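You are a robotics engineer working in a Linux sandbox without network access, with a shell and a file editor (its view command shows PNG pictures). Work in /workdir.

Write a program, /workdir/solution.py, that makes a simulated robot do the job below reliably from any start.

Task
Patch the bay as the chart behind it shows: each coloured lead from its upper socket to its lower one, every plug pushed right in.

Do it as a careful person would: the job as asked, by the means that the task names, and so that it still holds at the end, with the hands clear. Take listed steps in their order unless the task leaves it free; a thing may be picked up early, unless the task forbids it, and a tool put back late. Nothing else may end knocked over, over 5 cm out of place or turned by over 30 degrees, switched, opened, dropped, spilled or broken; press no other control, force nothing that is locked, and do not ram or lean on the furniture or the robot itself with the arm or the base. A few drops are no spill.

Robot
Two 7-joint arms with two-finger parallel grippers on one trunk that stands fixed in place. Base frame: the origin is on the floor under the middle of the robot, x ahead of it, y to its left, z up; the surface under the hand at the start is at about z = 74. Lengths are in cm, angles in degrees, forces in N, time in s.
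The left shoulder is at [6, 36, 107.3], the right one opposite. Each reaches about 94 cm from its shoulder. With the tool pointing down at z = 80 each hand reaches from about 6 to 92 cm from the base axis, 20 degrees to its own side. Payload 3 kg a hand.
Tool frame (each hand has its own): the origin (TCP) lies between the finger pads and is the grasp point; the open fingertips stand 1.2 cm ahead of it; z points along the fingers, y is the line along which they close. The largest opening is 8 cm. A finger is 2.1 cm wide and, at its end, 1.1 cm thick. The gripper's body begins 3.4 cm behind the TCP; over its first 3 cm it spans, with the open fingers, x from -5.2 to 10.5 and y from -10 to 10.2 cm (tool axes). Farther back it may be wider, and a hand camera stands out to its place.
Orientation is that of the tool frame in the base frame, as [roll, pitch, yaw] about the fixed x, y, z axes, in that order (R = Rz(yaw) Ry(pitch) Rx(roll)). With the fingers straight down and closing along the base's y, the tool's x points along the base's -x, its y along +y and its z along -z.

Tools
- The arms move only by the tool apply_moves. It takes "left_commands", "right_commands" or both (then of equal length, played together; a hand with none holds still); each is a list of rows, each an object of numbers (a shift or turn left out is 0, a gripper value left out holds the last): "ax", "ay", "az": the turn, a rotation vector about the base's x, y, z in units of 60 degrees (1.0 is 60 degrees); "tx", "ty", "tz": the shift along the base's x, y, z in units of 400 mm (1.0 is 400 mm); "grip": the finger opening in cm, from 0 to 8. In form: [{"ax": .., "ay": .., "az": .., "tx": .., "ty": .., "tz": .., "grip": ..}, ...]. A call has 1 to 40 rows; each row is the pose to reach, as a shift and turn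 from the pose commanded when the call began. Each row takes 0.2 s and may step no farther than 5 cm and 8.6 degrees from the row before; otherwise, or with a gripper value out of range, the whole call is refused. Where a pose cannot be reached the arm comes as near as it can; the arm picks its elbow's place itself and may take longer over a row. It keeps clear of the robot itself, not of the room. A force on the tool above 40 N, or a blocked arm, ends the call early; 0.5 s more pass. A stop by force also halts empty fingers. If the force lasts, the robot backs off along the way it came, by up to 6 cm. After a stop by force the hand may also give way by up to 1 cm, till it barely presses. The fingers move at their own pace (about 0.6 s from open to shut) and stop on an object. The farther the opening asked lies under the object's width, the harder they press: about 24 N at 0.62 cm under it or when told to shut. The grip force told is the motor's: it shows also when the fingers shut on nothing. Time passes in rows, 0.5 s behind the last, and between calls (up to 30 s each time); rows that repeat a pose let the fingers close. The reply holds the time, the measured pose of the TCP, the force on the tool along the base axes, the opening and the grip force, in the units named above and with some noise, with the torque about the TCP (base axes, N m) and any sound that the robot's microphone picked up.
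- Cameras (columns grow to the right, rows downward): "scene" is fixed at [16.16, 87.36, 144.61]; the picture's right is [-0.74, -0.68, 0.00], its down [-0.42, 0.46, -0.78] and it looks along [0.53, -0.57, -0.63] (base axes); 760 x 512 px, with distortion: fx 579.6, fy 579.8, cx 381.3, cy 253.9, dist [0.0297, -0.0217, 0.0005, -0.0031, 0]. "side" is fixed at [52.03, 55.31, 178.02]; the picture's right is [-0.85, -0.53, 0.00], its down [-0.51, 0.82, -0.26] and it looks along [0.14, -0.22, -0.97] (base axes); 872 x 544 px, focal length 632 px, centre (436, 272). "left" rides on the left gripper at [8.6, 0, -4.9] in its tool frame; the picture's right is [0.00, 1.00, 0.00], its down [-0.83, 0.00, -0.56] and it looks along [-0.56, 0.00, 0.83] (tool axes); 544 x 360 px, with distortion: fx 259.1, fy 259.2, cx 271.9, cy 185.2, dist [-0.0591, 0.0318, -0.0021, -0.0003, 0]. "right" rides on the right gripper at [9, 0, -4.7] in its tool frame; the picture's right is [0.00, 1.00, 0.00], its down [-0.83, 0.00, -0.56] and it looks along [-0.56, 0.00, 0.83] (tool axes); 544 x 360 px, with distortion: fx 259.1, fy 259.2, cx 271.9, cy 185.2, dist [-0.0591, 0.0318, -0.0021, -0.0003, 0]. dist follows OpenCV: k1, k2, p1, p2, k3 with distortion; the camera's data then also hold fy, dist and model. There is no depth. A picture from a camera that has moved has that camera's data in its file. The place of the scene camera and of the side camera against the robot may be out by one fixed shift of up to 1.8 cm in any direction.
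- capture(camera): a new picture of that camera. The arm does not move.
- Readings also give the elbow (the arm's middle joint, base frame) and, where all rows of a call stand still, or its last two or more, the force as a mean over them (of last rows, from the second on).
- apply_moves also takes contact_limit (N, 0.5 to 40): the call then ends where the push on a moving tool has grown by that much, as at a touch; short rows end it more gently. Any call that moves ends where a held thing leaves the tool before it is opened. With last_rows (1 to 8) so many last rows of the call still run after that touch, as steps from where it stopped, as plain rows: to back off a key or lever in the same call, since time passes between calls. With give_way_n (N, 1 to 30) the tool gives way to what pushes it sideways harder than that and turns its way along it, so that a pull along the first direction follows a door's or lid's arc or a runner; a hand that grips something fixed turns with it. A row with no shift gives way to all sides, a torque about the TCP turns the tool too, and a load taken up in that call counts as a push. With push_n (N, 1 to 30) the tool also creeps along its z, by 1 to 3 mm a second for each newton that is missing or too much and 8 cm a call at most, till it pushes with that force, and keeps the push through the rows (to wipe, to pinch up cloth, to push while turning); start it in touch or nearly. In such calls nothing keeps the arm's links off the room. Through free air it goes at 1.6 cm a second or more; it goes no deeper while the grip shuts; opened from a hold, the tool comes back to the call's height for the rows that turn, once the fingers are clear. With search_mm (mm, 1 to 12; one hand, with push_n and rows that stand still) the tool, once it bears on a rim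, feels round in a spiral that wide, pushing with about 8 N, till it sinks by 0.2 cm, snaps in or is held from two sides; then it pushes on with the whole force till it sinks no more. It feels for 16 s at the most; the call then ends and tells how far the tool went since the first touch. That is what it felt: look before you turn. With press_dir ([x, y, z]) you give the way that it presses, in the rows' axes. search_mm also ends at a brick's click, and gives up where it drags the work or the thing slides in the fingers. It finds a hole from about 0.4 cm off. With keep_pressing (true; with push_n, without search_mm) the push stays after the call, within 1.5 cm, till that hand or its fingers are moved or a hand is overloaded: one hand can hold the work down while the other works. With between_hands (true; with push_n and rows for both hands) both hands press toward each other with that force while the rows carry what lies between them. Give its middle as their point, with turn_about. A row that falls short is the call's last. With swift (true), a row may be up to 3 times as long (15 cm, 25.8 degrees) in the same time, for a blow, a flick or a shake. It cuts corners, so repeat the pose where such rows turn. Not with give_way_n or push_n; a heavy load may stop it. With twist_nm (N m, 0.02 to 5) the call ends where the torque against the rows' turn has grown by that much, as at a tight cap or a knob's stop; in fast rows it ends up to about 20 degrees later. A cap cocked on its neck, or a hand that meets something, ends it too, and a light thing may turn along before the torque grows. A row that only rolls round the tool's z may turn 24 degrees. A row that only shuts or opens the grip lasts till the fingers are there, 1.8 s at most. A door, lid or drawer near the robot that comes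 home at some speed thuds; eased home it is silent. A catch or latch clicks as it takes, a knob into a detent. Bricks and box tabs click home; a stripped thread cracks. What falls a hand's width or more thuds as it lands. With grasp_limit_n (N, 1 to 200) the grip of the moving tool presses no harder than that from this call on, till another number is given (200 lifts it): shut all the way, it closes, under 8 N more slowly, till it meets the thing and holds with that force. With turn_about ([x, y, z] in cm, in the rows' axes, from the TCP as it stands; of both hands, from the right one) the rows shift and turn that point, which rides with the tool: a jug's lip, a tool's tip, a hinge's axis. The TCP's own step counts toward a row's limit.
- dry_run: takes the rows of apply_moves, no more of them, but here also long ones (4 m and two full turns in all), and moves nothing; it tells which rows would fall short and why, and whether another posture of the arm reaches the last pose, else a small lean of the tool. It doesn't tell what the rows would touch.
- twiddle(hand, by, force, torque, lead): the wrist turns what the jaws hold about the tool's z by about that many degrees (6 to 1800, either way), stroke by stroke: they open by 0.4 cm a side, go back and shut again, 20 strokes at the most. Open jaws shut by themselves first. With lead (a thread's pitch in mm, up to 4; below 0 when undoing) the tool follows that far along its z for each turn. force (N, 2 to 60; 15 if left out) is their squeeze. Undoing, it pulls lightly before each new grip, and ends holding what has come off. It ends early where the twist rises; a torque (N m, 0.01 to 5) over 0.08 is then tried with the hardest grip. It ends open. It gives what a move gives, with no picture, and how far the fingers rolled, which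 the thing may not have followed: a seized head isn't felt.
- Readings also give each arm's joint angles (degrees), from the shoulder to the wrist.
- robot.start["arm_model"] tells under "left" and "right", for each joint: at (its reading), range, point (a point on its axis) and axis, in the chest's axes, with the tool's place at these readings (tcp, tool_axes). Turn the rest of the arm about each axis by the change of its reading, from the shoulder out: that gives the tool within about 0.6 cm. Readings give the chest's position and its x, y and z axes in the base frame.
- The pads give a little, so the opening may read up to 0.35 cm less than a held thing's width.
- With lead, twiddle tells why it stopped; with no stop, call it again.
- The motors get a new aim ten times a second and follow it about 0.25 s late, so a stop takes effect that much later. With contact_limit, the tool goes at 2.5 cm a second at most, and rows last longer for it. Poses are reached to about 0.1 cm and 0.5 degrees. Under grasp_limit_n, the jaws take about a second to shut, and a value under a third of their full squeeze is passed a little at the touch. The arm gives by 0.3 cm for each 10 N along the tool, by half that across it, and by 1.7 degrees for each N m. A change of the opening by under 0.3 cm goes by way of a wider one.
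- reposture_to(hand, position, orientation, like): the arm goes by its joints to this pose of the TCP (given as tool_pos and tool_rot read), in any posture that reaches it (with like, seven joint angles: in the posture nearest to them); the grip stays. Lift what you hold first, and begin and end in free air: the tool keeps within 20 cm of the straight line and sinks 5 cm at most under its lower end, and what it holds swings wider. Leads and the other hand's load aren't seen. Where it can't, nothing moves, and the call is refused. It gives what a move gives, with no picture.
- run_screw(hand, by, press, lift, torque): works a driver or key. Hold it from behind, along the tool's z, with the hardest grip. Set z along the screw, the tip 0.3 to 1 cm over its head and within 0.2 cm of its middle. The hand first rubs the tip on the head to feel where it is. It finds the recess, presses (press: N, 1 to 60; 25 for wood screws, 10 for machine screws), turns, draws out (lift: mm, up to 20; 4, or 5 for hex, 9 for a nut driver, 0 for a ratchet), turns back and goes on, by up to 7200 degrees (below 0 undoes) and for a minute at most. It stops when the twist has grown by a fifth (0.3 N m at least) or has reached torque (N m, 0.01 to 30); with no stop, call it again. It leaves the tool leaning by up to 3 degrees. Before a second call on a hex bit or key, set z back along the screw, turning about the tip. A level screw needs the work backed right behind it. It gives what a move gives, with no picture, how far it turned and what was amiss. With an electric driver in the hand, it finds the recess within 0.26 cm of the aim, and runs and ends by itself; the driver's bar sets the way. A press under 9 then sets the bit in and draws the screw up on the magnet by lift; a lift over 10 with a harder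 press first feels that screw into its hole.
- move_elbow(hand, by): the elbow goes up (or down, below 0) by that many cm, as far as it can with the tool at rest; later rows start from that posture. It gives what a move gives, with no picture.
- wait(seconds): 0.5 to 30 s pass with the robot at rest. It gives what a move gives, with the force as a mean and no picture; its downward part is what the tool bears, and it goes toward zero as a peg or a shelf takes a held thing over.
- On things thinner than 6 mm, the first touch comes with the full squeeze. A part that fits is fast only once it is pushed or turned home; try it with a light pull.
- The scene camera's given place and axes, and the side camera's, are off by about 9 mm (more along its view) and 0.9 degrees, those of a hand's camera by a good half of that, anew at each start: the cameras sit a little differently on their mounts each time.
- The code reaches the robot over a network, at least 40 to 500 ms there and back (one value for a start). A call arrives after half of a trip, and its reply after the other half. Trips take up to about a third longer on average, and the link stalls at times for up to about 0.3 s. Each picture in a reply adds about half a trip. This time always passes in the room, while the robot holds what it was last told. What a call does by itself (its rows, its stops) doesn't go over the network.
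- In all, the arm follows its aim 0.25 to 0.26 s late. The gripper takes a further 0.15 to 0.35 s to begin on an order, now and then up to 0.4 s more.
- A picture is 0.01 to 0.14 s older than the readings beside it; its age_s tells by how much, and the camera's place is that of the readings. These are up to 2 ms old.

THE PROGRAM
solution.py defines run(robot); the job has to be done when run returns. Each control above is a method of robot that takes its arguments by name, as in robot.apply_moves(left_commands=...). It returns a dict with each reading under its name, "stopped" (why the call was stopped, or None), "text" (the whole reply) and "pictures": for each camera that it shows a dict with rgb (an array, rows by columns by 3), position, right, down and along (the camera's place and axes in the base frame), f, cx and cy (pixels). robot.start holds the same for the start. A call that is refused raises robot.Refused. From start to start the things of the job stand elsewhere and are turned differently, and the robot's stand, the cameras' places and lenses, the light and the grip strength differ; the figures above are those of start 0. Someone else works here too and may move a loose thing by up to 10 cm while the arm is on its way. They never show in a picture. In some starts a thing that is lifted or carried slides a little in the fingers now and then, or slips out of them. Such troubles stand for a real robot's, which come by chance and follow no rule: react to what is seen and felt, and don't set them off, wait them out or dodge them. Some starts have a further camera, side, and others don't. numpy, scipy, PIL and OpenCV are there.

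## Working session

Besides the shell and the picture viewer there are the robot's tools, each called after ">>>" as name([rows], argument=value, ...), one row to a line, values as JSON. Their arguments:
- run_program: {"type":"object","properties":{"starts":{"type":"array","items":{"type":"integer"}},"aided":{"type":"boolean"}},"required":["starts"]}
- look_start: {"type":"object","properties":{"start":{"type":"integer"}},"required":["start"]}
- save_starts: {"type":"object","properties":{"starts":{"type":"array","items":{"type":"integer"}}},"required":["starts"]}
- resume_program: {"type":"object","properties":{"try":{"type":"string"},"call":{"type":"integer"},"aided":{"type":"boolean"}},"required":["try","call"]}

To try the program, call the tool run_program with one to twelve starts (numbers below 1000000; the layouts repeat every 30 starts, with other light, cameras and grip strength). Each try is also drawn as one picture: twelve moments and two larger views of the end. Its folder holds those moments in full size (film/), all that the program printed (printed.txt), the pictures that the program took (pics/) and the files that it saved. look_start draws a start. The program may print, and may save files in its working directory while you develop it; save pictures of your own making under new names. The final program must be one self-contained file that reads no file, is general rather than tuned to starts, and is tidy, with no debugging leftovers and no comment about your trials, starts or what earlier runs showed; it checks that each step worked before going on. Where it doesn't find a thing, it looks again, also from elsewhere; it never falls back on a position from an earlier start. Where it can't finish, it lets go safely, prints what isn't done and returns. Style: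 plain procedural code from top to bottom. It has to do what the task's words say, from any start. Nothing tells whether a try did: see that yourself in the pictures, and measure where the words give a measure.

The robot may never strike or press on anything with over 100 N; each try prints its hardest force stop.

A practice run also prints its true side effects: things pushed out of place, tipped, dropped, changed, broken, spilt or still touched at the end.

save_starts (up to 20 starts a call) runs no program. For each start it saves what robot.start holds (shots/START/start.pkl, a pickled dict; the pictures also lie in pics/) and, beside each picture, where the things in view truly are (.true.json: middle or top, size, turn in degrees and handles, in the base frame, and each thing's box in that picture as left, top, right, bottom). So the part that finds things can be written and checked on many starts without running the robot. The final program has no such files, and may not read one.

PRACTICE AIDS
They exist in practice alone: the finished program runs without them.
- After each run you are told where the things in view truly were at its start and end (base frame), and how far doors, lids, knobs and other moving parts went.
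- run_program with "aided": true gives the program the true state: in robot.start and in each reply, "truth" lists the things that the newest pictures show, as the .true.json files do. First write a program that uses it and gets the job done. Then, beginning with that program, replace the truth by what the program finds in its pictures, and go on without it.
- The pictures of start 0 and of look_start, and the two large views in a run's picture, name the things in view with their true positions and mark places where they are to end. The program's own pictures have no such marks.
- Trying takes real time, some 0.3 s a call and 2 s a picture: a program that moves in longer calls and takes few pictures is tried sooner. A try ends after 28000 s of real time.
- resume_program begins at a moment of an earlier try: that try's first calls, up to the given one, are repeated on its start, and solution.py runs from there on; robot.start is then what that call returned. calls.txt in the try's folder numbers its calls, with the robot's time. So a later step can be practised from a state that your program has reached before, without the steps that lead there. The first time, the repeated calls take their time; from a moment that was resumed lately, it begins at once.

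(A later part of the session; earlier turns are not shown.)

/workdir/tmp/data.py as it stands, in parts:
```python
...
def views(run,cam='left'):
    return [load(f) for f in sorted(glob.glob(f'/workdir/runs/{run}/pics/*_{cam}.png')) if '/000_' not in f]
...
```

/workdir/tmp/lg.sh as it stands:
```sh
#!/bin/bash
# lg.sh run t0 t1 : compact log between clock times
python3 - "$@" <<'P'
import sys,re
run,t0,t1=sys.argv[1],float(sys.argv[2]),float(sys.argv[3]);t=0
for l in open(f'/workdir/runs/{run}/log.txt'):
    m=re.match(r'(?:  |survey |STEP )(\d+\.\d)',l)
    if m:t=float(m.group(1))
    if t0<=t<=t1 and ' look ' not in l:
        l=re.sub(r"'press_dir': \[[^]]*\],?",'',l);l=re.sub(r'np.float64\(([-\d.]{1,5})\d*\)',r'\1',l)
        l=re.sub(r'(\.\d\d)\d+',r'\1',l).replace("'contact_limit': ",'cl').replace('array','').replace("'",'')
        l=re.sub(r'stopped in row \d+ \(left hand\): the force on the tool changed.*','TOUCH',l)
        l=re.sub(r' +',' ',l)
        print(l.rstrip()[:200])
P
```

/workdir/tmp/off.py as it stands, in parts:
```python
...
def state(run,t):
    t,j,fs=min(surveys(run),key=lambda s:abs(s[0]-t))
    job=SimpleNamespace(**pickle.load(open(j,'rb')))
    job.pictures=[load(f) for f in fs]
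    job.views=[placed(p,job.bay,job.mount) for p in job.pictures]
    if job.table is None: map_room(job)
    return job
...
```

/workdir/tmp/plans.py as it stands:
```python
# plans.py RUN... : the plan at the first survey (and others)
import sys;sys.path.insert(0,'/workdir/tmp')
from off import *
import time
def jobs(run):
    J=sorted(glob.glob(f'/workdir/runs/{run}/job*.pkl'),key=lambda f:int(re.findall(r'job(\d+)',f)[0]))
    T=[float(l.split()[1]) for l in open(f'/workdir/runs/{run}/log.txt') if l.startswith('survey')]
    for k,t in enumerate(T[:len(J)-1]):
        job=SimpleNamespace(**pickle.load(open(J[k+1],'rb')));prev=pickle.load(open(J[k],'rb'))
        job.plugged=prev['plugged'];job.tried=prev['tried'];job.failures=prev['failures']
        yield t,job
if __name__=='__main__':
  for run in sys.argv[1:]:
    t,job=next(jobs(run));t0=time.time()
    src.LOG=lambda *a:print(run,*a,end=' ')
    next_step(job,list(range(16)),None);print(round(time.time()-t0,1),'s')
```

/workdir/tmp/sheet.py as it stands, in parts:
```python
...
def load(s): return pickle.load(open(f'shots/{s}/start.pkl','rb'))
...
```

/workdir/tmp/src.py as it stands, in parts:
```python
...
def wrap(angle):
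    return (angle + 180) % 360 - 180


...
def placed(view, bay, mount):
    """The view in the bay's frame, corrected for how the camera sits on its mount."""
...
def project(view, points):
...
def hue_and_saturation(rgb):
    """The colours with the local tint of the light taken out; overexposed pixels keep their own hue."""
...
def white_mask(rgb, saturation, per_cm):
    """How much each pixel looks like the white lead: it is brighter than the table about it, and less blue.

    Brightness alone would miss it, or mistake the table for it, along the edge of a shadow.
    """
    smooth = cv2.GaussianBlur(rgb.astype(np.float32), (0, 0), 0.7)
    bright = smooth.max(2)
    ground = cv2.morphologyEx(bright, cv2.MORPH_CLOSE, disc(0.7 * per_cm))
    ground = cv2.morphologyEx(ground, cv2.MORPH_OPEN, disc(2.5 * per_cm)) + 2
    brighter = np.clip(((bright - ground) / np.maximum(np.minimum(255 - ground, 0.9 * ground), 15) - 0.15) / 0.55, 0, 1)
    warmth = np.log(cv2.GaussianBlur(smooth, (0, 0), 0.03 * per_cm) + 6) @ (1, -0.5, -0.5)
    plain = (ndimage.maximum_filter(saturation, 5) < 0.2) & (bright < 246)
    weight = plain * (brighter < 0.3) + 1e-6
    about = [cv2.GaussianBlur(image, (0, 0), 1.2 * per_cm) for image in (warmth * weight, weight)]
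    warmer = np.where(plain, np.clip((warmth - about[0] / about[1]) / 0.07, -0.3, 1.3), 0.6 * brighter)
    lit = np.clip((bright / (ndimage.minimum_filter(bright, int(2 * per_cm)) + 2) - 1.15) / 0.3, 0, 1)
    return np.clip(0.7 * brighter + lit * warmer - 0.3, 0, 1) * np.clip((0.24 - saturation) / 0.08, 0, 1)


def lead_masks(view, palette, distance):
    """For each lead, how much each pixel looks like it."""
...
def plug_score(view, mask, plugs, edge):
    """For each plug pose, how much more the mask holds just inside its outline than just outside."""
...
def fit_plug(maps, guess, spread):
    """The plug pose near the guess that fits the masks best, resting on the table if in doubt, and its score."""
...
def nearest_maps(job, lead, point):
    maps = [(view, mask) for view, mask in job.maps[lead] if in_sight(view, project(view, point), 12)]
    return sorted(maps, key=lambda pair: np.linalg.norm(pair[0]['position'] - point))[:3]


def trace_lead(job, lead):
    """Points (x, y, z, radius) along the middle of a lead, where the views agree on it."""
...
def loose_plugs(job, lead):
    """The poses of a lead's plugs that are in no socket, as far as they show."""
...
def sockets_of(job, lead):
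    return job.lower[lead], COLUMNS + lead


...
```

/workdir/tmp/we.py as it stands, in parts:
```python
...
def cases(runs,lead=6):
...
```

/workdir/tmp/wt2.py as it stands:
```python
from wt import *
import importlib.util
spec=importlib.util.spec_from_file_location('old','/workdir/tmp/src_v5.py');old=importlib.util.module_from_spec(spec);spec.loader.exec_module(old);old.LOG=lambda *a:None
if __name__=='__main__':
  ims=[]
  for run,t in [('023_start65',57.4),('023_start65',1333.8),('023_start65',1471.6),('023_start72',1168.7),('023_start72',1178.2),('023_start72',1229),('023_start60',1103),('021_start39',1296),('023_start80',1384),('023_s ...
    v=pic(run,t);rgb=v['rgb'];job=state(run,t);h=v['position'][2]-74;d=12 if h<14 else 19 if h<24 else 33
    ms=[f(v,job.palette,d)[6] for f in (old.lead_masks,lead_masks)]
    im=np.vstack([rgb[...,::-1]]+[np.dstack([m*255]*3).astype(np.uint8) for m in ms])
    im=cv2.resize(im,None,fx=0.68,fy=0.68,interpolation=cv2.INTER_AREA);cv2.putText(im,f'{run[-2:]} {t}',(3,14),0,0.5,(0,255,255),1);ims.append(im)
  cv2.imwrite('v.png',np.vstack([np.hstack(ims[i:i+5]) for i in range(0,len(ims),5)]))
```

View /workdir/tmp/v.png

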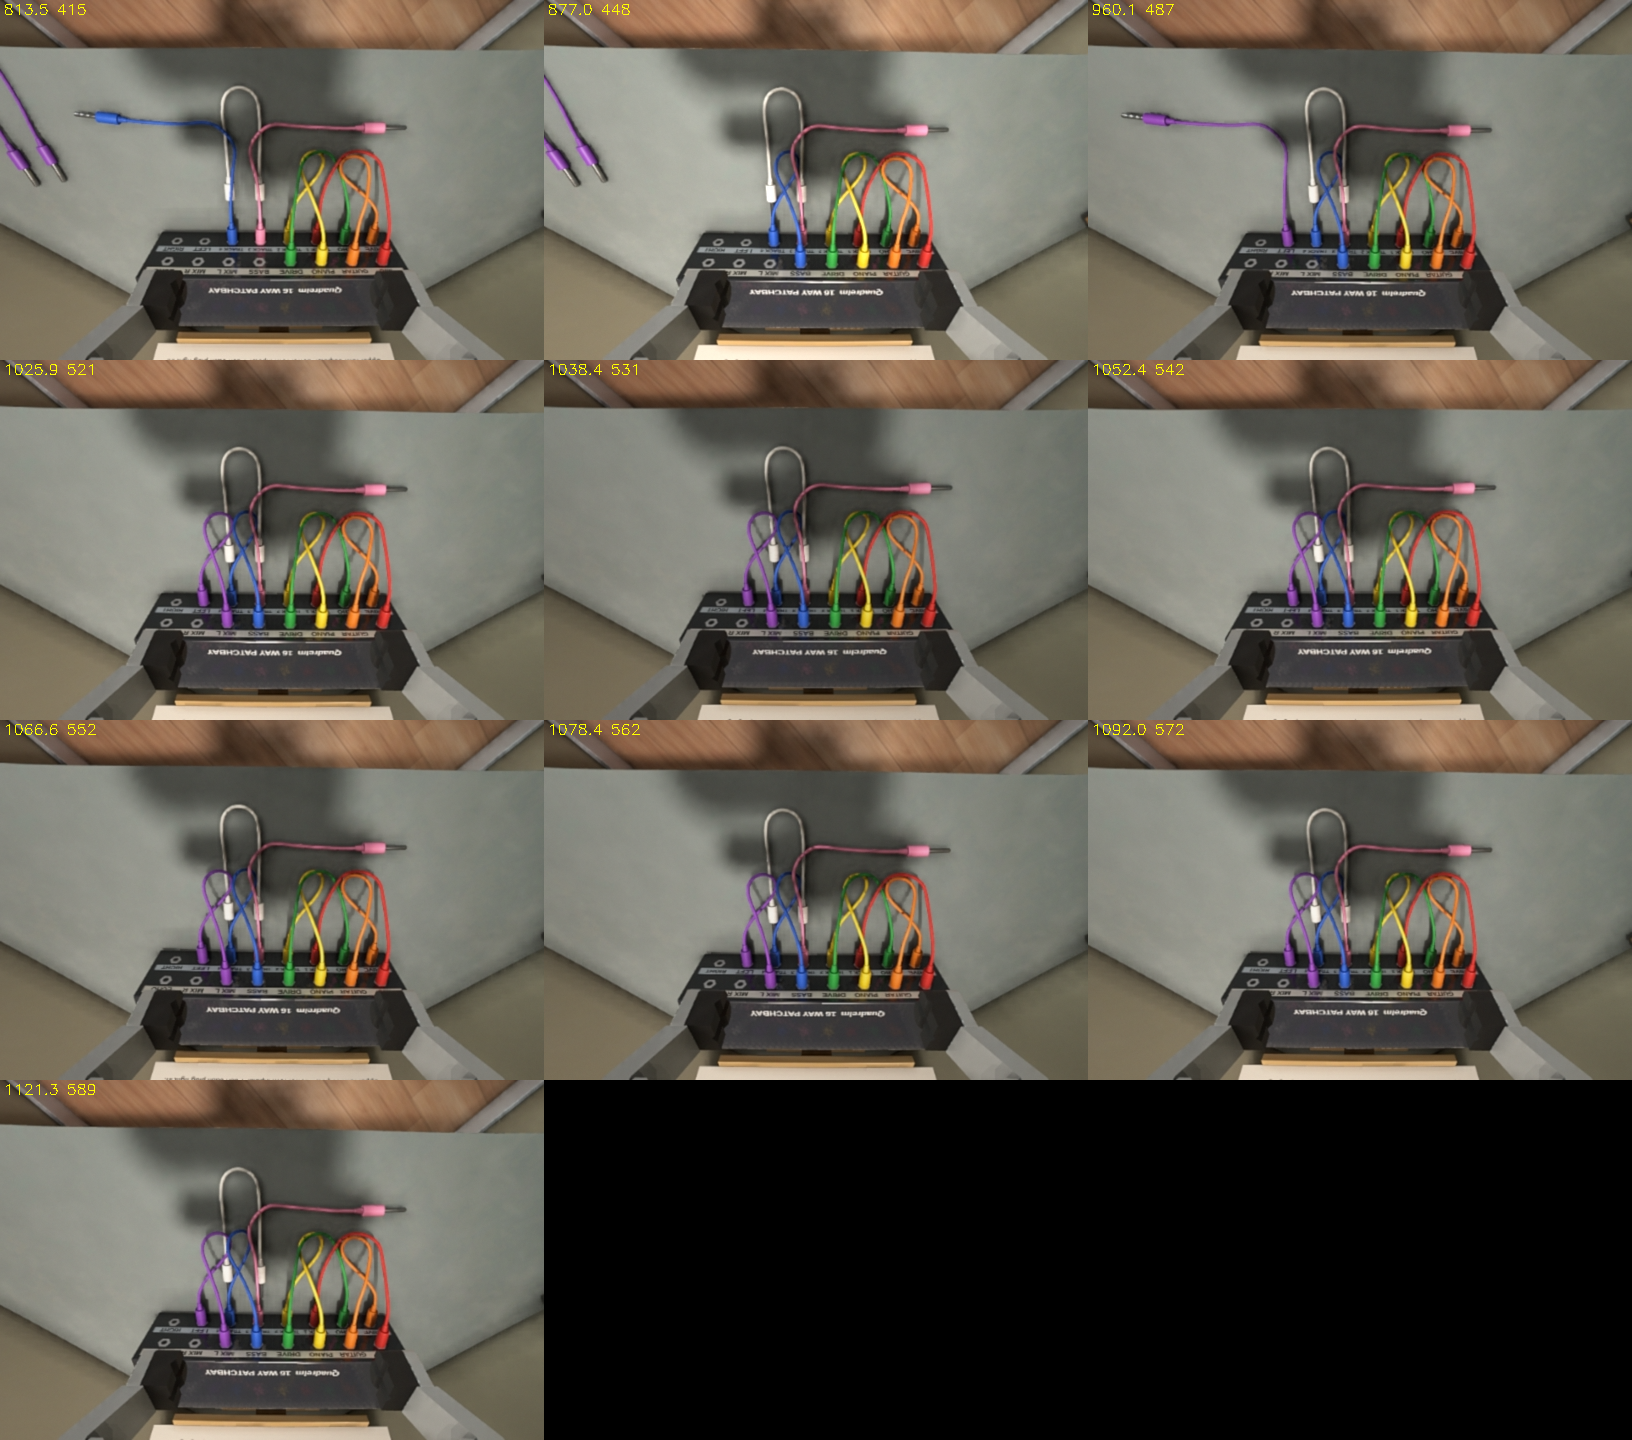

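```bash
cd /workdir; bash tmp/lg.sh 024_start116 0 720 | grep "plug 6\|plan\|survey" | cut -c1-150; cat tmp/off.py; cat tmp/wv.py; cat tmp/cmp.py
```

```text
survey 32.4 unseen [] emptied set() [168, 188, 175, 170, 105, 138, 36, 168]
 plug 6 [-7.52 -6.5 0.7 -0.62 -0.03] 0.51 0.55 0.56
 plug 6 [-7.55 -2.14 0.76 0.01 -0.83] 0.49 0.62 0.65
 plan 15.5 Pl Gr Yr Rl Y Br B Ol O R G Vr V Wr W P
survey 116.9 unseen [] emptied set() [164, 199, 171, 176, 111, 117, 31, 148]
 plug 6 [-7.54 -6.46 0.72 1.37 -1.76] 0.67 0.72 0.6
 plug 6 [-7.85 -2.07 1.19 -0.4 5.28] 0.55 0.56 0.15
 plan 13.3 Gr Yr Rl Y Ol O R G Wl Br B Vr V W P
survey 204.2 unseen [] emptied set() [163, 184, 149, 181, 103, 124, 46, 160]
 plug 6 [-7.72 -2.09 0.8 0.26 0.65] 0.55 0.54 0.35
 plug 6 [-7.48 -6.5 0.65 -0.36 -0.15] 0.54 0.61 0.71
 plan 16.7 Yr Rl Y Br B Ol O R G Vr V Wr W P
survey 288.0 unseen [] emptied set() [162, 202, 161, 173, 113, 141, 36, 103]
 plug 6 [-7.5 -6.48 0.66 0.47 -0.12] 0.59 0.63 0.67
 plug 6 [-7.73 -2.2 0.97 -0.46 1.84] 0.55 0.55 0.32
 plan 11.2 Rl Y Ol O R G Wl Br B Vr V W P
survey 369.7 unseen [] emptied set() [170, 194, 154, 162, 103, 125, 33, 108]
 plug 6 [-7.7 -2.2 0.94 -0.52 3.15] 0.5 0.52 0.27
survey 435.1 unseen [] emptied set() [162, 173, 121, 188, 102, 124, 50, 106]
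 plug 6 [-7.62 -6.46 0.7 0.75 -2.02] 0.77 0.67 0.53
 plug 6 [-7.63 -2.19 0.98 -0.8 1.2 ] 0.4 0.56 0.33
 plan 9.7 Ol O R G Wl Br B Vr V W P
survey 521.8 unseen [] emptied set() [167, 187, 125, 184, 112, 118, 35, 113]
 plug 6 [-7.63 -2.2 0.91 0.66 1.21] 0.55 0.53 0.28
survey 592.4 unseen [] emptied set() [147, 148, 123, 152, 107, 126, 41, 113]
 plug 6 [-7.61 -6.44 0.71 1.19 -0.38] 0.56 0.57 0.57
 plug 6 [-7.59 -2.19 0.87 0.58 1.41] 0.56 0.59 0.44
survey 653.7 unseen [] emptied set() [125, 141, 136, 136, 102, 136, 50, 108]
 plug 6 [-7.62 -6.43 0.7 1.15 -0.65] 0.64 0.62 0.43
 plug 6 [-7.72 -2.21 0.98 0.38 2.75] 0.64 0.58 0.42
survey 719.5 unseen [] emptied set() [127, 154, 106, 103, 118, 127, 18, 195]
 plug 6 [-7.49 -6.48 0.7 -0.36 -0.25] 0.5 0.59 0.66
 plan 10.1 Br B Vr V Wr W P
# offline helpers: rebuild a survey from a run's pictures
import sys,glob,os,json,pickle,re,numpy as np,cv2
sys.path.insert(0,'/workdir/tmp')
from types import SimpleNamespace
from data import load,sheet
import src
from src import *
src.LOG=lambda *a:None
def surveys(run):
    d=f'/workdir/runs/{run}'
    calls={int(l.split()[0]):(float(l.split()[1]),l.split()[3]) for l in open(d+'/calls.txt')}
    pics=sorted(glob.glob(d+'/pics/*_left.png'),key=lambda f:int(os.path.basename(f).split('_')[0]))[1:]
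    caps=[t for n,(t,k) in sorted(calls.items()) if k=='capture'][-len(pics):]
    T=[float(l.split()[1]) for l in open(d+'/log.txt') if l.startswith('survey')]
    J=sorted(glob.glob(d+'/job*.pkl'),key=lambda f:int(re.findall(r'job(\d+)',f)[0]))
    out=[]
    for t,j in zip(T,J):
        k=max(i for i,c in enumerate(caps) if c<=t+0.6)
        fs=pics[k-4:k+1]
        fs.sort(key=lambda f:-json.load(open(f[:-3]+'json'))['position'][1])
        out.append((t,j,fs))
    return out
def state(run,t):
    t,j,fs=min(surveys(run),key=lambda s:abs(s[0]-t))
    job=SimpleNamespace(**pickle.load(open(j,'rb')))
    job.pictures=[load(f) for f in fs]
    job.views=[placed(p,job.bay,job.mount) for p in job.pictures]
    if job.table is None: map_room(job)
    return job
COL=np.array([(255,0,0),(255,140,0),(255,255,0),(0,200,0),(40,90,255),(150,0,220),(255,255,255),(255,150,200)])
def topmap(job,s=7):
    im=np.full((42*s,110*s,3),40,np.uint8)
    def px(p): return (int((p[1]+55)*s),int((p[0]+34)*s))
    g=np.stack(np.meshgrid(np.arange(42*s)/s-34,np.arange(110*s)/s-55,indexing='ij'),-1)
    g=np.dstack([g,0*g[...,0]])
    im[on_map(job,job.table,g)]=75; im[on_map(job,job.blocked,g)]//=2
    for l,t in enumerate(job.traces):
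        for p in t: cv2.circle(im,px(p),1 if p[3]<0.3 else 2,COL[l].tolist(),-1)
    for l,ps in enumerate(getattr(job,'plugs',[])):
        for p in ps: cv2.arrowedLine(im,px(p),px(p[:3]+4.3*direction(p[3])),(0,255,255),1)
    return im
# wv.py RUN:t0:t1 ... : non-survey pictures before a grasp with the white mask
from off import *
ims=[]
for spec in sys.argv[1:]:
    run,t0,t1=spec.split(':');t0,t1=float(t0),float(t1);d=f'/workdir/runs/{run}'
    calls={int(l.split()[0]):(float(l.split()[1]),l.split()[3]) for l in open(d+'/calls.txt')}
    pics=sorted(glob.glob(d+'/pics/*_left.png'),key=lambda f:int(os.path.basename(f).split('_')[0]))[1:]
    caps=[t for n,(t,k) in sorted(calls.items()) if k=='capture'][-len(pics):]
    job=state(run,t0)
    for t,f in zip(caps,pics):
        v=load(f);h=v['position'][2]-74
        if t0<=t<=t1 and h<22:
            m=lead_masks(v,job.palette,12 if h<14 else 19)[6]
            im=np.vstack([v['rgb'][...,::-1],np.dstack([m*255]*3).astype(np.uint8)])
            im=cv2.resize(im,None,fx=0.58,fy=0.58,interpolation=cv2.INTER_AREA);cv2.putText(im,f'{run[-2:]} {t} h{h:.0f}',(3,14),0,0.5,(0,255,255),1);ims.append(im)
while len(ims)%6: ims.append(ims[0]*0)
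cv2.imwrite('v.png',np.vstack([np.hstack(ims[i:i+6]) for i in range(0,len(ims),6)]))
# redo surveys with the current code; compare plugs with those of the run
from plans import *
import pickle
out=[]
for run in sys.argv[2:]:
    for k,(t,was) in enumerate(jobs(run)):
        if k%3!=int(sys.argv[1]): continue
        job=state(run,t);job.plugged={s:h for s,h in job.plugged.items()}
        masks=[lead_masks(v,job.palette,33) for v in job.views];job.maps=[list(zip(job.views,m)) for m in zip(*masks)]
        job.traces=[trace_lead(job,l) for l in range(8)]
        log=[];src.LOG=lambda *a:log.append(a)
        job.plugs=[loose_plugs(job,l) for l in range(8)]
        out+=[(a[1],a[4],a[5]) for a in log]
        for l in range(8):
            same=lambda p,q:np.linalg.norm(p[:2]-q[:2])<1 and abs(wrap(p[3]-q[3]))<30
            for p in job.plugs[l]:
                if not any(same(p,q) for q in was.plugs[l]): print(run[-2:],t,'ROYGBVWP'[l],'new',p.round(1),[a[4:] for a in log if a[1]==l and abs(a[2][0]-p[0])<1e-6])
            for q in was.plugs[l]:
                if not any(same(p,q) for p in job.plugs[l]): print(run[-2:],t,'ROYGBVWP'[l],'lost',q.round(1),[a[4:] for a in log if a[1]==l and np.linalg.norm(a[2][:2]-q[:2])<1.5])
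A=np.array(out)
for l in range(8): print('ROYGBVWP'[l],np.percentile(A[(A[:,0]==l)&(A[:,1]>0.64),2],[0,5,50]),end=' ')
print()
```

```bash
cd /workdir/tmp; cat > wm.py <<'P'
# wm.py RUN:t ... : white lead crop, saturation and mask in the 3 middle views
from off import *
rows=[]
for spec in sys.argv[1:]:
    run,t=spec.split(':');job=state(run,float(t));print(job.palette.round(2).tolist())
    ims=[]
    for v in job.views[1:4]:
        c=project(v,np.array([-15,-4,0.])).astype(int);x0=max(c[0]-60,0);y0=max(c[1]-75,0)
        h,s=hue_and_saturation(v['rgb']);m=lead_masks(v,job.palette,33)[6]
        for im in (v['rgb'][...,::-1],np.dstack([np.clip(s*600,0,255)]*3),np.dstack([m*255]*3)):
            im=im[y0:y0+150,x0:x0+120].astype(np.uint8);ims.append(cv2.resize(im,(180,225),interpolation=cv2.INTER_CUBIC))
    rows.append(np.hstack(ims))
cv2.imwrite('v.png',np.vstack(rows))
P
python3 wm.py 024_start116:32 024_start116:719 024_start93:30 024_start97:30; for r in ../runs/024_*; do echo $r $(grep -a -m1 survey $r/log.txt | sed 's/.*set()//') $(grep -a -m2 "plug 6" $r/log.txt | sed 's/.*\]//'); done
```

```text
[[1.899999976158142, 0.7699999809265137, 192.1199951171875], [26.549999237060547, 0.8299999833106995, 217.10000610351562], [50.91999816894531, 0.7900000214576721, 225.6300048828125], [127.29000091552734, 0.6200000047683716, 150.0399932861328], [223.32000732421875, 0.7099999785423279, 201.47000122070312], [277.3599853515625, 0.5899999737739563, 180.25], [0.0, 0.0, 230.25999450683594], [332.2099914550781, 0.3499999940395355, 230.6300048828125]]
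[[1.899999976158142, 0.7699999809265137, 192.1199951171875], [26.549999237060547, 0.8299999833106995, 217.10000610351562], [50.91999816894531, 0.7900000214576721, 225.6300048828125], [127.29000091552734, 0.6200000047683716, 150.0399932861328], [223.32000732421875, 0.7099999785423279, 201.47000122070312], [277.3599853515625, 0.5899999737739563, 180.25], [0.0, 0.0, 230.25999450683594], [332.2099914550781, 0.3499999940395355, 230.6300048828125]]
[[2.2300000190734863, 0.8299999833106995, 128.89999389648438], [27.93000030517578, 0.9200000166893005, 155.27000427246094], [51.16999816894531, 0.9399999976158142, 147.99000549316406], [129.3000030517578, 0.699999988079071, 95.9000015258789], [223.58999633789062, 0.7900000214576721, 119.94999694824219], [272.42999267578125, 0.6700000166893005, 100.51000213623047], [0.0, 0.0, 133.1699981689453], [333.05999755859375, 0.4399999976158142, 141.39999389648438]]
[[2.009999990463257, 0.8100000023841858, 152.24000549316406], [27.809999465942383, 0.9100000262260437, 182.0], [51.68000030517578, 0.9399999976158142, 178.3800048828125], [129.1699981689453, 0.6899999976158142, 115.77999877929688], [223.55999755859375, 0.7799999713897705, 150.1300048828125], [272.6199951171875, 0.6499999761581421, 128.39999389648438], [0.0, 0.0, 170.0500030517578], [332.5899963378906, 0.4300000071525574, 178.85000610351562]]
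../runs/024_start102 [145, 195, 162, 145, 164, 117, 116, 171] 0.84 0.86 0.59 0.83 0.9 0.66
../runs/024_start107 [173, 216, 184, 182, 170, 175, 114, 164] 0.78 0.8 0.63 0.71 0.83 0.68
../runs/024_start108 [153, 192, 181, 171, 154, 167, 40, 203] 0.81 0.64 0.39 0.69 0.53 0.4
../runs/024_start112 [152, 210, 144, 160, 144, 147, 101, 180] 0.82 0.84 0.58 0.8 0.88 0.6
../runs/024_start113 [165, 193, 152, 157, 184, 170, 97, 157] 0.75 0.95 0.64 0.7 0.89 0.62
../runs/024_start114 [149, 231, 146, 135, 182, 178, 117, 149] 0.93 0.9 0.59 0.79 0.79 0.46
../runs/024_start115 [167, 193, 169, 171, 191, 173, 173, 180] 0.96 1.07 0.73 0.95 1.08 0.76
../runs/024_start116 [168, 188, 175, 170, 105, 138, 36, 168] 0.51 0.55 0.56 0.49 0.62 0.65
../runs/024_start91 [159, 168, 165, 171, 167, 174, 164, 171] 0.95 1.09 0.83 0.91 1.07 0.76
../runs/024_start93 [161, 202, 178, 169, 175, 171, 45, 184] 0.72 0.74 0.59 0.65 0.75 0.61
../runs/024_start94 [167, 235, 156, 161, 188, 162, 123, 151] 0.94 0.95 0.7 0.9 0.99 0.71
../runs/024_start97 [168, 171, 154, 137, 166, 138, 47, 170] 0.8 0.78 0.65 0.7 0.75 0.63
```

View /workdir/tmp/v.png

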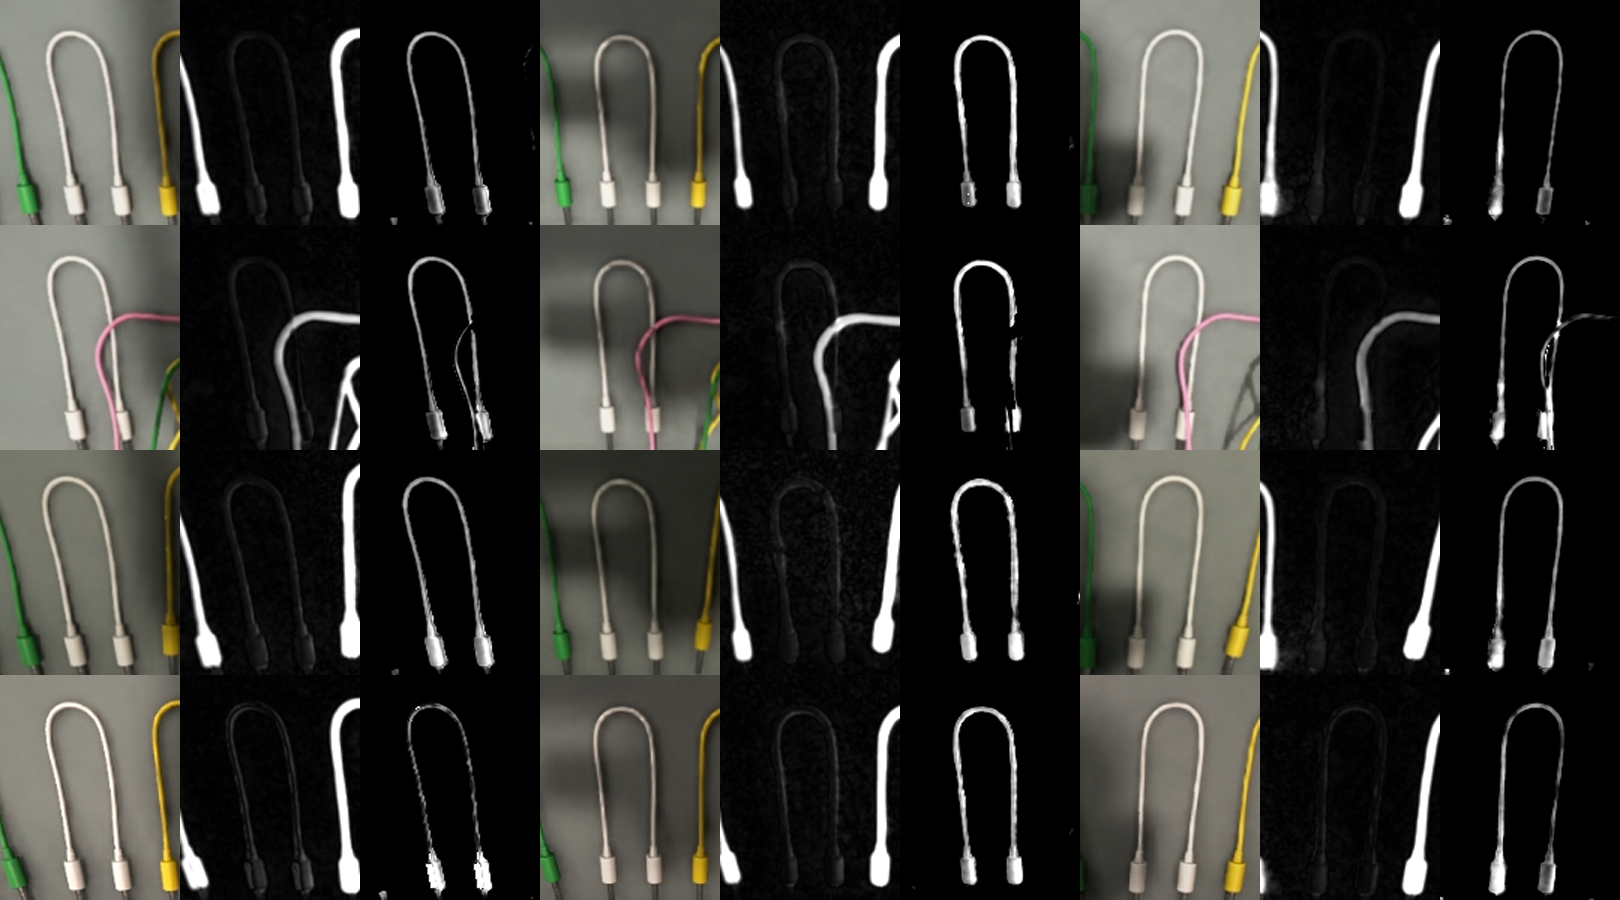

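```bash
cd /workdir/tmp; cat we3.py; cat plans.py; nproc; grep -n "def lead_masks" -A22 src_v5.py | grep -n "white\|ground\|bright"
```

```text
from we import *
import inspect
code=inspect.getsource(src.white_mask)
V={'a':code,
 'b':code.replace('/ 0.055, -0.3, 1.2), 0.7 * brighter','/ 0.07, -0.3, 1.3), 0.75 * brighter').replace('warmer - 0.2','warmer - 0.25'),
 'c':code.replace('/ 0.055, -0.3, 1.2), 0.7 * brighter','/ 0.06, -0.3, 1.4), 0.9 * brighter').replace('warmer - 0.2','warmer - 0.4'),
 'd':code.replace('/ 0.055, -0.3, 1.2), 0.7 * brighter','/ 0.07, -0.3, 1.3), 0.6 * brighter').replace('0.5 * brighter + lit * warmer - 0.2','0.7 * brighter + lit * warmer - 0.3').replace('0.05 * per_cm','0.03 * per_cm')}
F={}
for k,c in V.items():
    g=dict(vars(src));exec(c,g);F[k]=g['white_mask']
F['old']=None
R=[]
for run,t,used,fs in cases(sys.argv[2:]):
    job=state(run,t);vs=[placed(load(f),job.bay,job.mount) for f in fs]
    S=[hue_and_saturation(v['rgb'])[1] for v in job.views+vs];r={}
    for k,f in F.items():
        D=[33]*5+[19]*(len(vs)-1)+[12]
        M=[(v,f(v['rgb'],s,v['f']/d).astype(np.float32) if f else old.lead_masks(v,job.palette,d)[6]) for v,s,d in zip(job.views+vs,S,D)]
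        job.maps={6:M[:5]};maps=nearest_maps(job,6,used[:3])
        p,s0=fit_plug(maps,used,(0.35,0.35,0.35,12,8))
        q,_=fit_plug(M[5:]+maps[:2],p,(0.15,0.15,0.15,3,4))
        r[k]=np.r_[p,s0,q,plug_score(*M[-1],q[None],0.2)[0]]
    R.append((run,t,r))
pickle.dump(R,open(sys.argv[1],'wb'))
# plans.py RUN... : the plan at the first survey (and others)
import sys;sys.path.insert(0,'/workdir/tmp')
from off import *
import time
def jobs(run):
    J=sorted(glob.glob(f'/workdir/runs/{run}/job*.pkl'),key=lambda f:int(re.findall(r'job(\d+)',f)[0]))
    T=[float(l.split()[1]) for l in open(f'/workdir/runs/{run}/log.txt') if l.startswith('survey')]
    for k,t in enumerate(T[:len(J)-1]):
        job=SimpleNamespace(**pickle.load(open(J[k+1],'rb')));prev=pickle.load(open(J[k],'rb'))
        job.plugged=prev['plugged'];job.tried=prev['tried'];job.failures=prev['failures']
        yield t,job
if __name__=='__main__':
  for run in sys.argv[1:]:
    t,job=next(jobs(run));t0=time.time()
    src.LOG=lambda *a:print(run,*a,end=' ')
    next_step(job,list(range(16)),None);print(round(time.time()-t0,1),'s')
2
2:436-    """For each lead, how much each pixel looks like it. A white lead is told by its brightness."""
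8:442-    bright = cv2.GaussianBlur(view['rgb'].max(2), (0, 0), 0.7)
9:443-    ground = cv2.morphologyEx(bright, cv2.MORPH_CLOSE, disc(0.7 * per_cm))
10:444-    ground = cv2.morphologyEx(ground, cv2.MORPH_OPEN, disc(2.5 * per_cm)) + 2.0
11:445-    excess = (bright - ground) / np.maximum(np.minimum(255 - ground, 0.9 * ground), 15)
12:446-    white = np.clip((excess - 0.15) / 0.55, 0, 1) * np.clip((0.24 - saturation) / 0.08, 0, 1)
16:450-        masks.append(white if plain[lead] else np.clip((saturation - 0.1) / (0.75 * full - 0.1), 0, 1) * mine)
```

```bash
cd /workdir/tmp; cat > we5.py <<'P'
from plans import *
import inspect
cv2.setNumThreads(1)
code=inspect.getsource(src.white_mask)
last='np.clip(0.7 * brighter + lit * warmer - 0.3, 0, 1)'
assert last in code
V={'d':code,
 'g':code.replace(last,'np.clip(1.8*(0.7 * brighter + lit * warmer - 0.3), 0, 1)'),
 'h':code.replace(last,'np.clip(1.2 * brighter + 1.3 * lit * warmer - 0.35, 0, 1)').replace('0.6 * brighter','0.2 * brighter'),
 'i':code.replace(last,'np.clip(1.1 * brighter + 1.2 * lit * warmer - 0.3, 0, 1)').replace('0.6 * brighter','0.2 * brighter').replace('- 0.15) / 0.55','- 0.12) / 0.42'),
 'old':code.replace(last,'brighter')}
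F={}
for k,c in V.items():
    g=dict(vars(src));exec(c,g);F[k]=g['white_mask']
if __name__=='__main__':
  R=[]
  for run in sys.argv[2:]:
    for n,(t,was) in enumerate(jobs(run)):
        missing=sum(s not in was.plugged for s in sockets_of(was,6))
        if not missing or (n%4 and missing==2): continue
        job=state(run,t);S=[hue_and_saturation(v['rgb'])[1] for v in job.views];r={}
        for k,f in F.items():
            job.maps={6:[(v,f(v['rgb'],s,v['f']/33).astype(np.float32)) for v,s in zip(job.views,S)]}
            job.traces={6:trace_lead(job,6)};log=[];src.LOG=lambda *a:log.append(a)
            plugs=loose_plugs(job,6)
            r[k]=dict(trace=job.traces[6],plugs=plugs,log=[(a[2],a[4]) for a in log])
        R.append((run,t,missing,r))
  pickle.dump(R,open(sys.argv[1],'wb'))
P
export OMP_NUM_THREADS=1 OPENBLAS_NUM_THREADS=1
(python3 we5.py w1.pkl $(ls ../runs | grep 023_) > we1.txt 2>&1 &) ; timeout 570 python3 we5.py w2.pkl $(ls ../runs | grep 024_); cat we1.txt; ls -la w1.pkl w2.pkl
```

```text
-rw-r--r-- 1 agent agent   16070 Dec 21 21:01 w1.pkl
-rw-r--r-- 1 agent agent 2614673 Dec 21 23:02 w2.pkl
```

```bash
cd /workdir/tmp; while pgrep -f "we5.py w1" >/dev/null; do sleep 3; done; cat > we6.py <<'P'
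import pickle,numpy as np
from src import wrap
R=pickle.load(open('w1.pkl','rb'))+pickle.load(open('w2.pkl','rb'));print(len(R))
for k in R[0][3]:
    n=np.array([len(r[k]['trace']) for _,_,m,r in R if m==2]);n1=np.array([len(r[k]['trace']) for _,_,m,r in R if m==1])
    found=sum(len(r[k]['plugs']) for *_,r in R);want=sum(m for _,_,m,_ in R)
    sc=[s for *_,r in R for p,s in r[k]['log'] if any(abs(p[0]-q[0])<1e-6 for q in r[k]['plugs'])]
    rej=[s for *_,r in R for p,s in r[k]['log'] if not any(abs(p[0]-q[0])<1e-6 for q in r[k]['plugs'])]
    thick=np.array([((r[k]['trace'][:,3]>0.3).sum()) for _,_,m,r in R if m==2]);high=np.array([((r[k]['trace'][:,2]>1.6).sum()) for _,_,m,r in R if m==2])
    z=[p[2] for _,_,m,r in R if m==2 for p in r[k]['plugs']]
    print(k,'trace',np.percentile(n,[0,10,50,90,100]),np.percentile(n1,[0,10,50,90,100]),'found',found,'/',want,'score',np.percentile(sc,[0,10,50]).round(2),'rej',len(rej),'thick',np.percentile(thick,[10,50,90]),'high',np.percentile(high,[50,90,100]),'z',np.percentile(z,[10,50,90]).round(2))
same=lambda p,q:np.linalg.norm(p[:2]-q[:2])<1 and abs(wrap(p[3]-q[3]))<20
for run,t,m,r in R:
    ks=['g','h','i'];A=[r[k]['plugs'] for k in ks]
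    if any(len(a)!=m for a in A) or not all(any(same(p,q) for q in A[0]) for a in A for p in a):
        print(run[-3:],t,m,' | '.join(k+' '+' '.join('(%.1f,%.1f,%.1f,%.0f)%.2f'%(*p[:4],s) for p,s in r[k]['log'][:3]) for k in ks))
P
python3 we6.py
```

```text
226
d trace [ 24.   45.  113.  166.4 229. ] [ 17.  40. 139. 185. 233.] found 264 / 303 score [0.47 0.67 0.87] rej 45 thick [ 7. 16. 22.] high [  0.    1.4 105. ] z [0.68 0.73 0.86]
g trace [ 51.  126.2 145.  167.2 235. ] [ 28.   99.2 175.  207.4 255. ] found 298 / 303 score [0.49 0.7  0.99] rej 39 thick [ 9. 17. 25.] high [  0.    3.4 100. ] z [0.69 0.77 0.89]
h trace [105.  117.  140.  162.8 220. ] [ 78.  105.  174.  202.2 243. ] found 293 / 303 score [0.49 0.69 0.99] rej 44 thick [ 9.6 16.  22.8] high [  0.    3.4 105. ] z [0.7  0.76 0.88]
i trace [102.  126.6 148.  171.8 224. ] [ 96. 129. 179. 210. 242.] found 297 / 303 score [0.5  0.7  0.99] rej 43 thick [10. 18. 25.] high [  0.   5. 104.] z [0.7  0.78 0.9 ]
old trace [ 36.  81. 121. 142. 191.] [ 72.   98.  151.  184.2 222. ] found 268 / 303 score [0.48 0.68 0.9 ] rej 20 thick [ 9. 17. 25.] high [ 0.  2. 95.] z [0.69 0.73 0.87]
t60 391.7 2 g (-7.4,-6.4,0.8,-0)1.06 (-7.4,-6.4,0.8,-0)1.06 (-7.5,-2.1,0.9,1)0.63 | h (-7.4,-6.5,0.7,-0)1.04 (-7.4,-6.5,0.7,-0)1.04 (-7.5,-2.1,0.8,2)0.60 | i (-7.4,-6.5,0.8,-0)1.05 (-7.4,-6.5,0.8,-0)1.05 (-7.4,-6.5,0.8,-0)1.05
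t60 952.3 2 g (-7.5,-2.1,0.9,1)0.53 | h (-7.4,-2.1,0.9,1)0.50 | i (-7.4,-2.1,0.9,1)0.54
t72 1283.4 1 g (-6.9,-15.0,0.8,224)0.54 | h (-6.8,-15.0,0.7,223)0.52 (-5.9,-13.8,1.4,59)0.61 | i (-6.9,-15.0,0.7,222)0.53 (-5.9,-13.8,1.5,56)0.61
t72 1427.3 1 g (-6.9,-14.6,0.8,214)0.52 | h (-6.9,-14.6,0.8,213)0.51 | i (-6.9,-14.6,1.0,30)0.51
t72 1486.5 1 g (-7.3,-15.9,1.1,217)0.64 | h (-7.4,-15.9,1.2,227)0.66 | i (-7.4,-15.8,1.5,70)0.64
t72 1522.7 1 g (-7.7,-15.6,1.2,75)0.67 | h (-7.6,-15.7,1.1,213)0.62 | i (-7.7,-15.6,1.3,74)0.68
t72 1596.3 1 g (-5.2,-13.9,1.2,194)0.41 (-7.8,-14.2,0.7,349)0.49 | h (-5.2,-14.2,1.1,-1)0.46 (-9.0,-14.3,0.8,353)0.49 | i (-5.4,-14.0,1.2,194)0.42 (-8.8,-14.3,0.9,350)0.50
t73 392.4 2 g (-7.5,-6.4,0.8,0)1.06 (-7.5,-6.4,0.8,0)1.06 (-7.6,-2.0,0.8,3)0.63 | h (-7.5,-6.4,0.8,0)1.05 (-7.5,-6.4,0.8,0)1.05 (-7.6,-2.0,0.8,3)0.61 | i (-7.5,-6.4,0.8,0)1.07 (-7.5,-6.4,0.8,0)1.07 (-7.6,-2.0,0.9,5)0.67
t80 1294.1 1 g (-17.8,1.6,0.7,96)0.53 | h (-18.4,1.4,1.1,111)0.69 | i (-17.8,1.6,0.7,97)0.54 (-18.4,1.4,1.1,110)0.69
114 374.1 2 g (-7.4,-6.5,0.7,2)0.94 (-7.4,-6.5,0.7,2)0.94 (-7.5,-2.1,0.8,1)0.64 | h (-7.4,-6.5,0.7,2)0.90 (-7.4,-6.5,0.7,1)0.90 (-7.5,-2.1,0.9,1)0.60 | i (-7.4,-6.5,0.8,2)0.91 (-7.9,-6.5,0.9,1)0.74 (-7.5,-2.2,0.7,-0)0.65
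116 960.1 2 g (-7.4,-6.6,0.7,0)0.70 | h (-7.4,-6.6,0.7,0)0.68 | i (-7.4,-6.6,0.7,0)0.72 (-7.5,-2.1,0.8,-1)0.68
116 1066.6 2 g (-7.5,-6.5,0.7,-1)0.56 | h (-7.5,-6.5,0.7,-1)0.55 | i (-7.5,-6.5,0.8,-4)0.57
t93 650.3 2 g (-7.3,-6.5,0.8,-0)1.03 (-7.3,-6.5,0.8,0)1.03 (-7.3,-6.5,0.8,-0)1.03 | h (-7.3,-6.5,0.7,-0)1.01 (-7.3,-6.5,0.7,-0)1.01 (-7.3,-6.5,0.7,-0)1.01 | i (-7.3,-6.5,0.8,-0)1.03 (-7.3,-6.5,0.8,0)1.03 (-7.3,-6.5,0.8,0)1.03
t94 417.7 2 g (-7.5,-6.5,0.8,-0)1.07 (-7.5,-6.5,0.8,-0)1.07 (-7.5,-6.5,0.8,-0)1.07 | h (-7.5,-6.5,0.7,-0)1.05 (-7.5,-6.5,0.8,-0)1.05 (-7.5,-6.5,0.8,-0)1.05 | i (-7.5,-6.5,0.8,-0)1.06 (-7.7,-6.5,0.8,0)1.03 (-7.5,-6.5,0.8,-0)1.06
t94 767.0 2 g (-7.5,-6.5,0.7,0)1.07 (-7.5,-6.5,0.7,0)1.07 (-7.5,-2.2,0.8,-0)0.71 | h (-7.5,-6.5,0.7,-0)1.05 (-7.5,-6.5,0.7,-0)1.05 | i (-7.5,-6.5,0.8,-0)1.06 (-7.5,-6.5,0.8,-0)1.07 (-7.5,-6.5,0.8,-0)1.07
```

```bash
cd /workdir/tmp; cat we.py | head -30; cat > we7.py <<'P'
from we import cases
from we5 import *
R=[]
for run,t,used,fs in cases(sys.argv[2:]):
    job=state(run,t);vs=[placed(load(f),job.bay,job.mount) for f in fs]
    S=[hue_and_saturation(v['rgb'])[1] for v in job.views+vs];r={}
    for k in 'dgi':
        f=F[k];D=[33]*5+[19]*(len(vs)-1)+[12]
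        M=[(v,f(v['rgb'],s,v['f']/d).astype(np.float32)) for v,s,d in zip(job.views+vs,S,D)]
        job.maps={6:M[:5]};maps=nearest_maps(job,6,used[:3])
        p,s0=fit_plug(maps,used,(0.35,0.35,0.35,12,8))
        q,_=fit_plug(M[5:]+maps[:2],p,(0.15,0.15,0.15,3,4))
        r[k]=np.r_[p,s0,q,plug_score(*M[-1],q[None],0.2)[0]]
    R.append((run,t,r))
pickle.dump(R,open(sys.argv[1],'wb'))
P
export OMP_NUM_THREADS=1 OPENBLAS_NUM_THREADS=1
(python3 we7.py w3.pkl $(ls ../runs | grep 023_) > we1.txt 2>&1 &) ; timeout 570 python3 we7.py w4.pkl $(ls ../runs | grep 024_); while pgrep -f "we7.py w3" >/dev/null; do sleep 3; done; cat we1.txt; python3 - <<'P'
import pickle,numpy as np
np.set_printoptions(precision=2,suppress=True,linewidth=200)
R=pickle.load(open('w3.pkl','rb'))+pickle.load(open('w4.pkl','rb'));print(len(R))
for k in 'dgi':
    A=np.array([r[k] for *_,r in R]);print(k,'close',np.percentile(A[:,11],[0,5,10,50]),'survey',np.percentile(A[:,5],[0,5,10,50]))
    s=(abs(A[:,6]+7.5)<0.5)&(abs(A[:,9])<5);print('  home plugs',s.sum(),'z',A[s,8].mean().round(3),A[s,8].std().round(3),'pitch',A[s,10].mean().round(2),A[s,10].std().round(2),'yaw',A[s,9].mean().round(2),A[s,9].std().round(2),'x',A[s,6].mean().round(2),A[s,6].std().round(3))
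for run,t,r in R:
    if r['i'][11]<0.55 or np.linalg.norm(r['i'][6:9]-r['d'][6:9])>0.2 or abs(r['i'][9]-r['d'][9])>4 or abs(r['i'][10]-r['d'][10])>4: print(run,t,r['d'][6:],r['g'][6:],r['i'][6:])
P
```

```text
# white grasps: survey fit and close fit with old and new masks
from wt2 import *
def allpics(run):
    d=f'/workdir/runs/{run}'
    calls={int(l.split()[0]):(float(l.split()[1]),l.split()[3]) for l in open(d+'/calls.txt')}
    pics=sorted(glob.glob(d+'/pics/*_left.png'),key=lambda f:int(os.path.basename(f).split('_')[0]))[1:]
    return list(zip([t for n,(t,k) in sorted(calls.items()) if k=='capture'][-len(pics):],pics))
def cases(runs,lead=6):
    for run in runs:
        t=None;P=allpics(run)
        for l in open(f'/workdir/runs/{run}/log.txt'):
            if l.startswith('STEP'): p=l.split();t=float(p[1]) if int(p[5])==lead and p[-1]=='[]' else None;last=float(p[1])
            m=re.match(r'  (\d+\.\d) ',l)
            if m:last=float(m.group(1))
            if t and l.startswith('  close ['):
                v=[float(x) for x in re.findall(r'-?\d+\.?\d*',l)]
                yield run,t,np.array(v[:5]),[f for c,f in P if t+0.6<c<=last+0.6]
if __name__=='__main__':
  for run,t,used,fs in cases(sys.argv[1:]):
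    job=state(run,t);out=f'{run[-2:]} {t:5.0f}'
    for mod in (old,src):
        ms=[mod.lead_masks(v,job.palette,33)[6] for v in job.views]
        job.maps={6:list(zip(job.views,ms))};job.traces={6:src.trace_lead(job,6)}
        plugs=src.loose_plugs(job,6)
        near=[p for p in plugs if np.linalg.norm(p[:2]-used[:2])<1.5]
        if not near: out+=f' | {len(plugs)} none'+' '*52;continue
        p=near[0];maps=nearest_maps(job,6,p[:3]);s0=np.mean([plug_score(v,m,p[None],0.2)[0] for v,m in maps])
        vs=[placed(load(f),job.bay,job.mount) for f in fs]
        cl=[(v,mod.lead_masks(v,job.palette,12 if v is vs[-1] else 19)[6]) for v in vs]
        q,_=fit_plug(cl+maps[:2],p,(0.15,0.15,0.15,3,4))
59
d close [0.   0.49 0.61 0.82] survey [0.06 0.57 0.66 0.77]
  home plugs 21 z 0.723 0.039 pitch -1.51 1.38 yaw 0.53 0.87 x -7.47 0.093
g close [0.04 0.65 0.7  0.86] survey [0.16 0.76 0.82 0.89]
  home plugs 21 z 0.716 0.047 pitch -1.07 1.28 yaw 0.62 0.93 x -7.44 0.104
i close [0.04 0.64 0.65 0.86] survey [0.16 0.79 0.83 0.89]
  home plugs 21 z 0.707 0.042 pitch -0.78 1.08 yaw 0.74 0.86 x -7.45 0.098
023_start60 1192.7 [ -16.    -33.31    0.88 -103.71   -7.83    0.88] [ -16.01  -33.31    0.91 -105.     -3.15    0.92] [ -16.01  -33.3     0.89 -105.22   -3.      0.91]
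023_start65 1459.1 [-18.44  -6.11   0.78  97.01  -3.64   0.5 ] [-18.47  -6.07   0.93  95.65  -9.81   0.7 ] [-18.47  -6.07   0.93  95.71  -9.91   0.65]
023_start69 1261.3 [-16.72   1.72   0.73  92.96   1.19   0.85] [-16.76   1.6    0.87  89.37  -2.39   0.93] [-16.76   1.57   0.88  89.25  -2.8    0.94]
024_start116 1121.3 [-7.25 -1.74  0.66  0.77 -0.25  0.43] [-7.22 -1.65  0.65 -0.24 -0.04  0.56] [-7.22 -1.65  0.65  0.5  -0.05  0.52]
024_start116 1241.8 [ -12.15    0.37    0.7  -178.     -0.01    0.  ] [ -14.65    1.      0.66 -178.69   -0.01    0.04] [ -14.75    0.98    0.67 -177.83   -0.1     0.04]
024_start116 1295.6 [-14.83 -25.16   0.68 -26.07   0.03   0.48] [-15.01 -25.05   0.71 -23.04  -2.53   0.72] [-15.02 -25.03   0.69 -20.88  -1.28   0.71]
```

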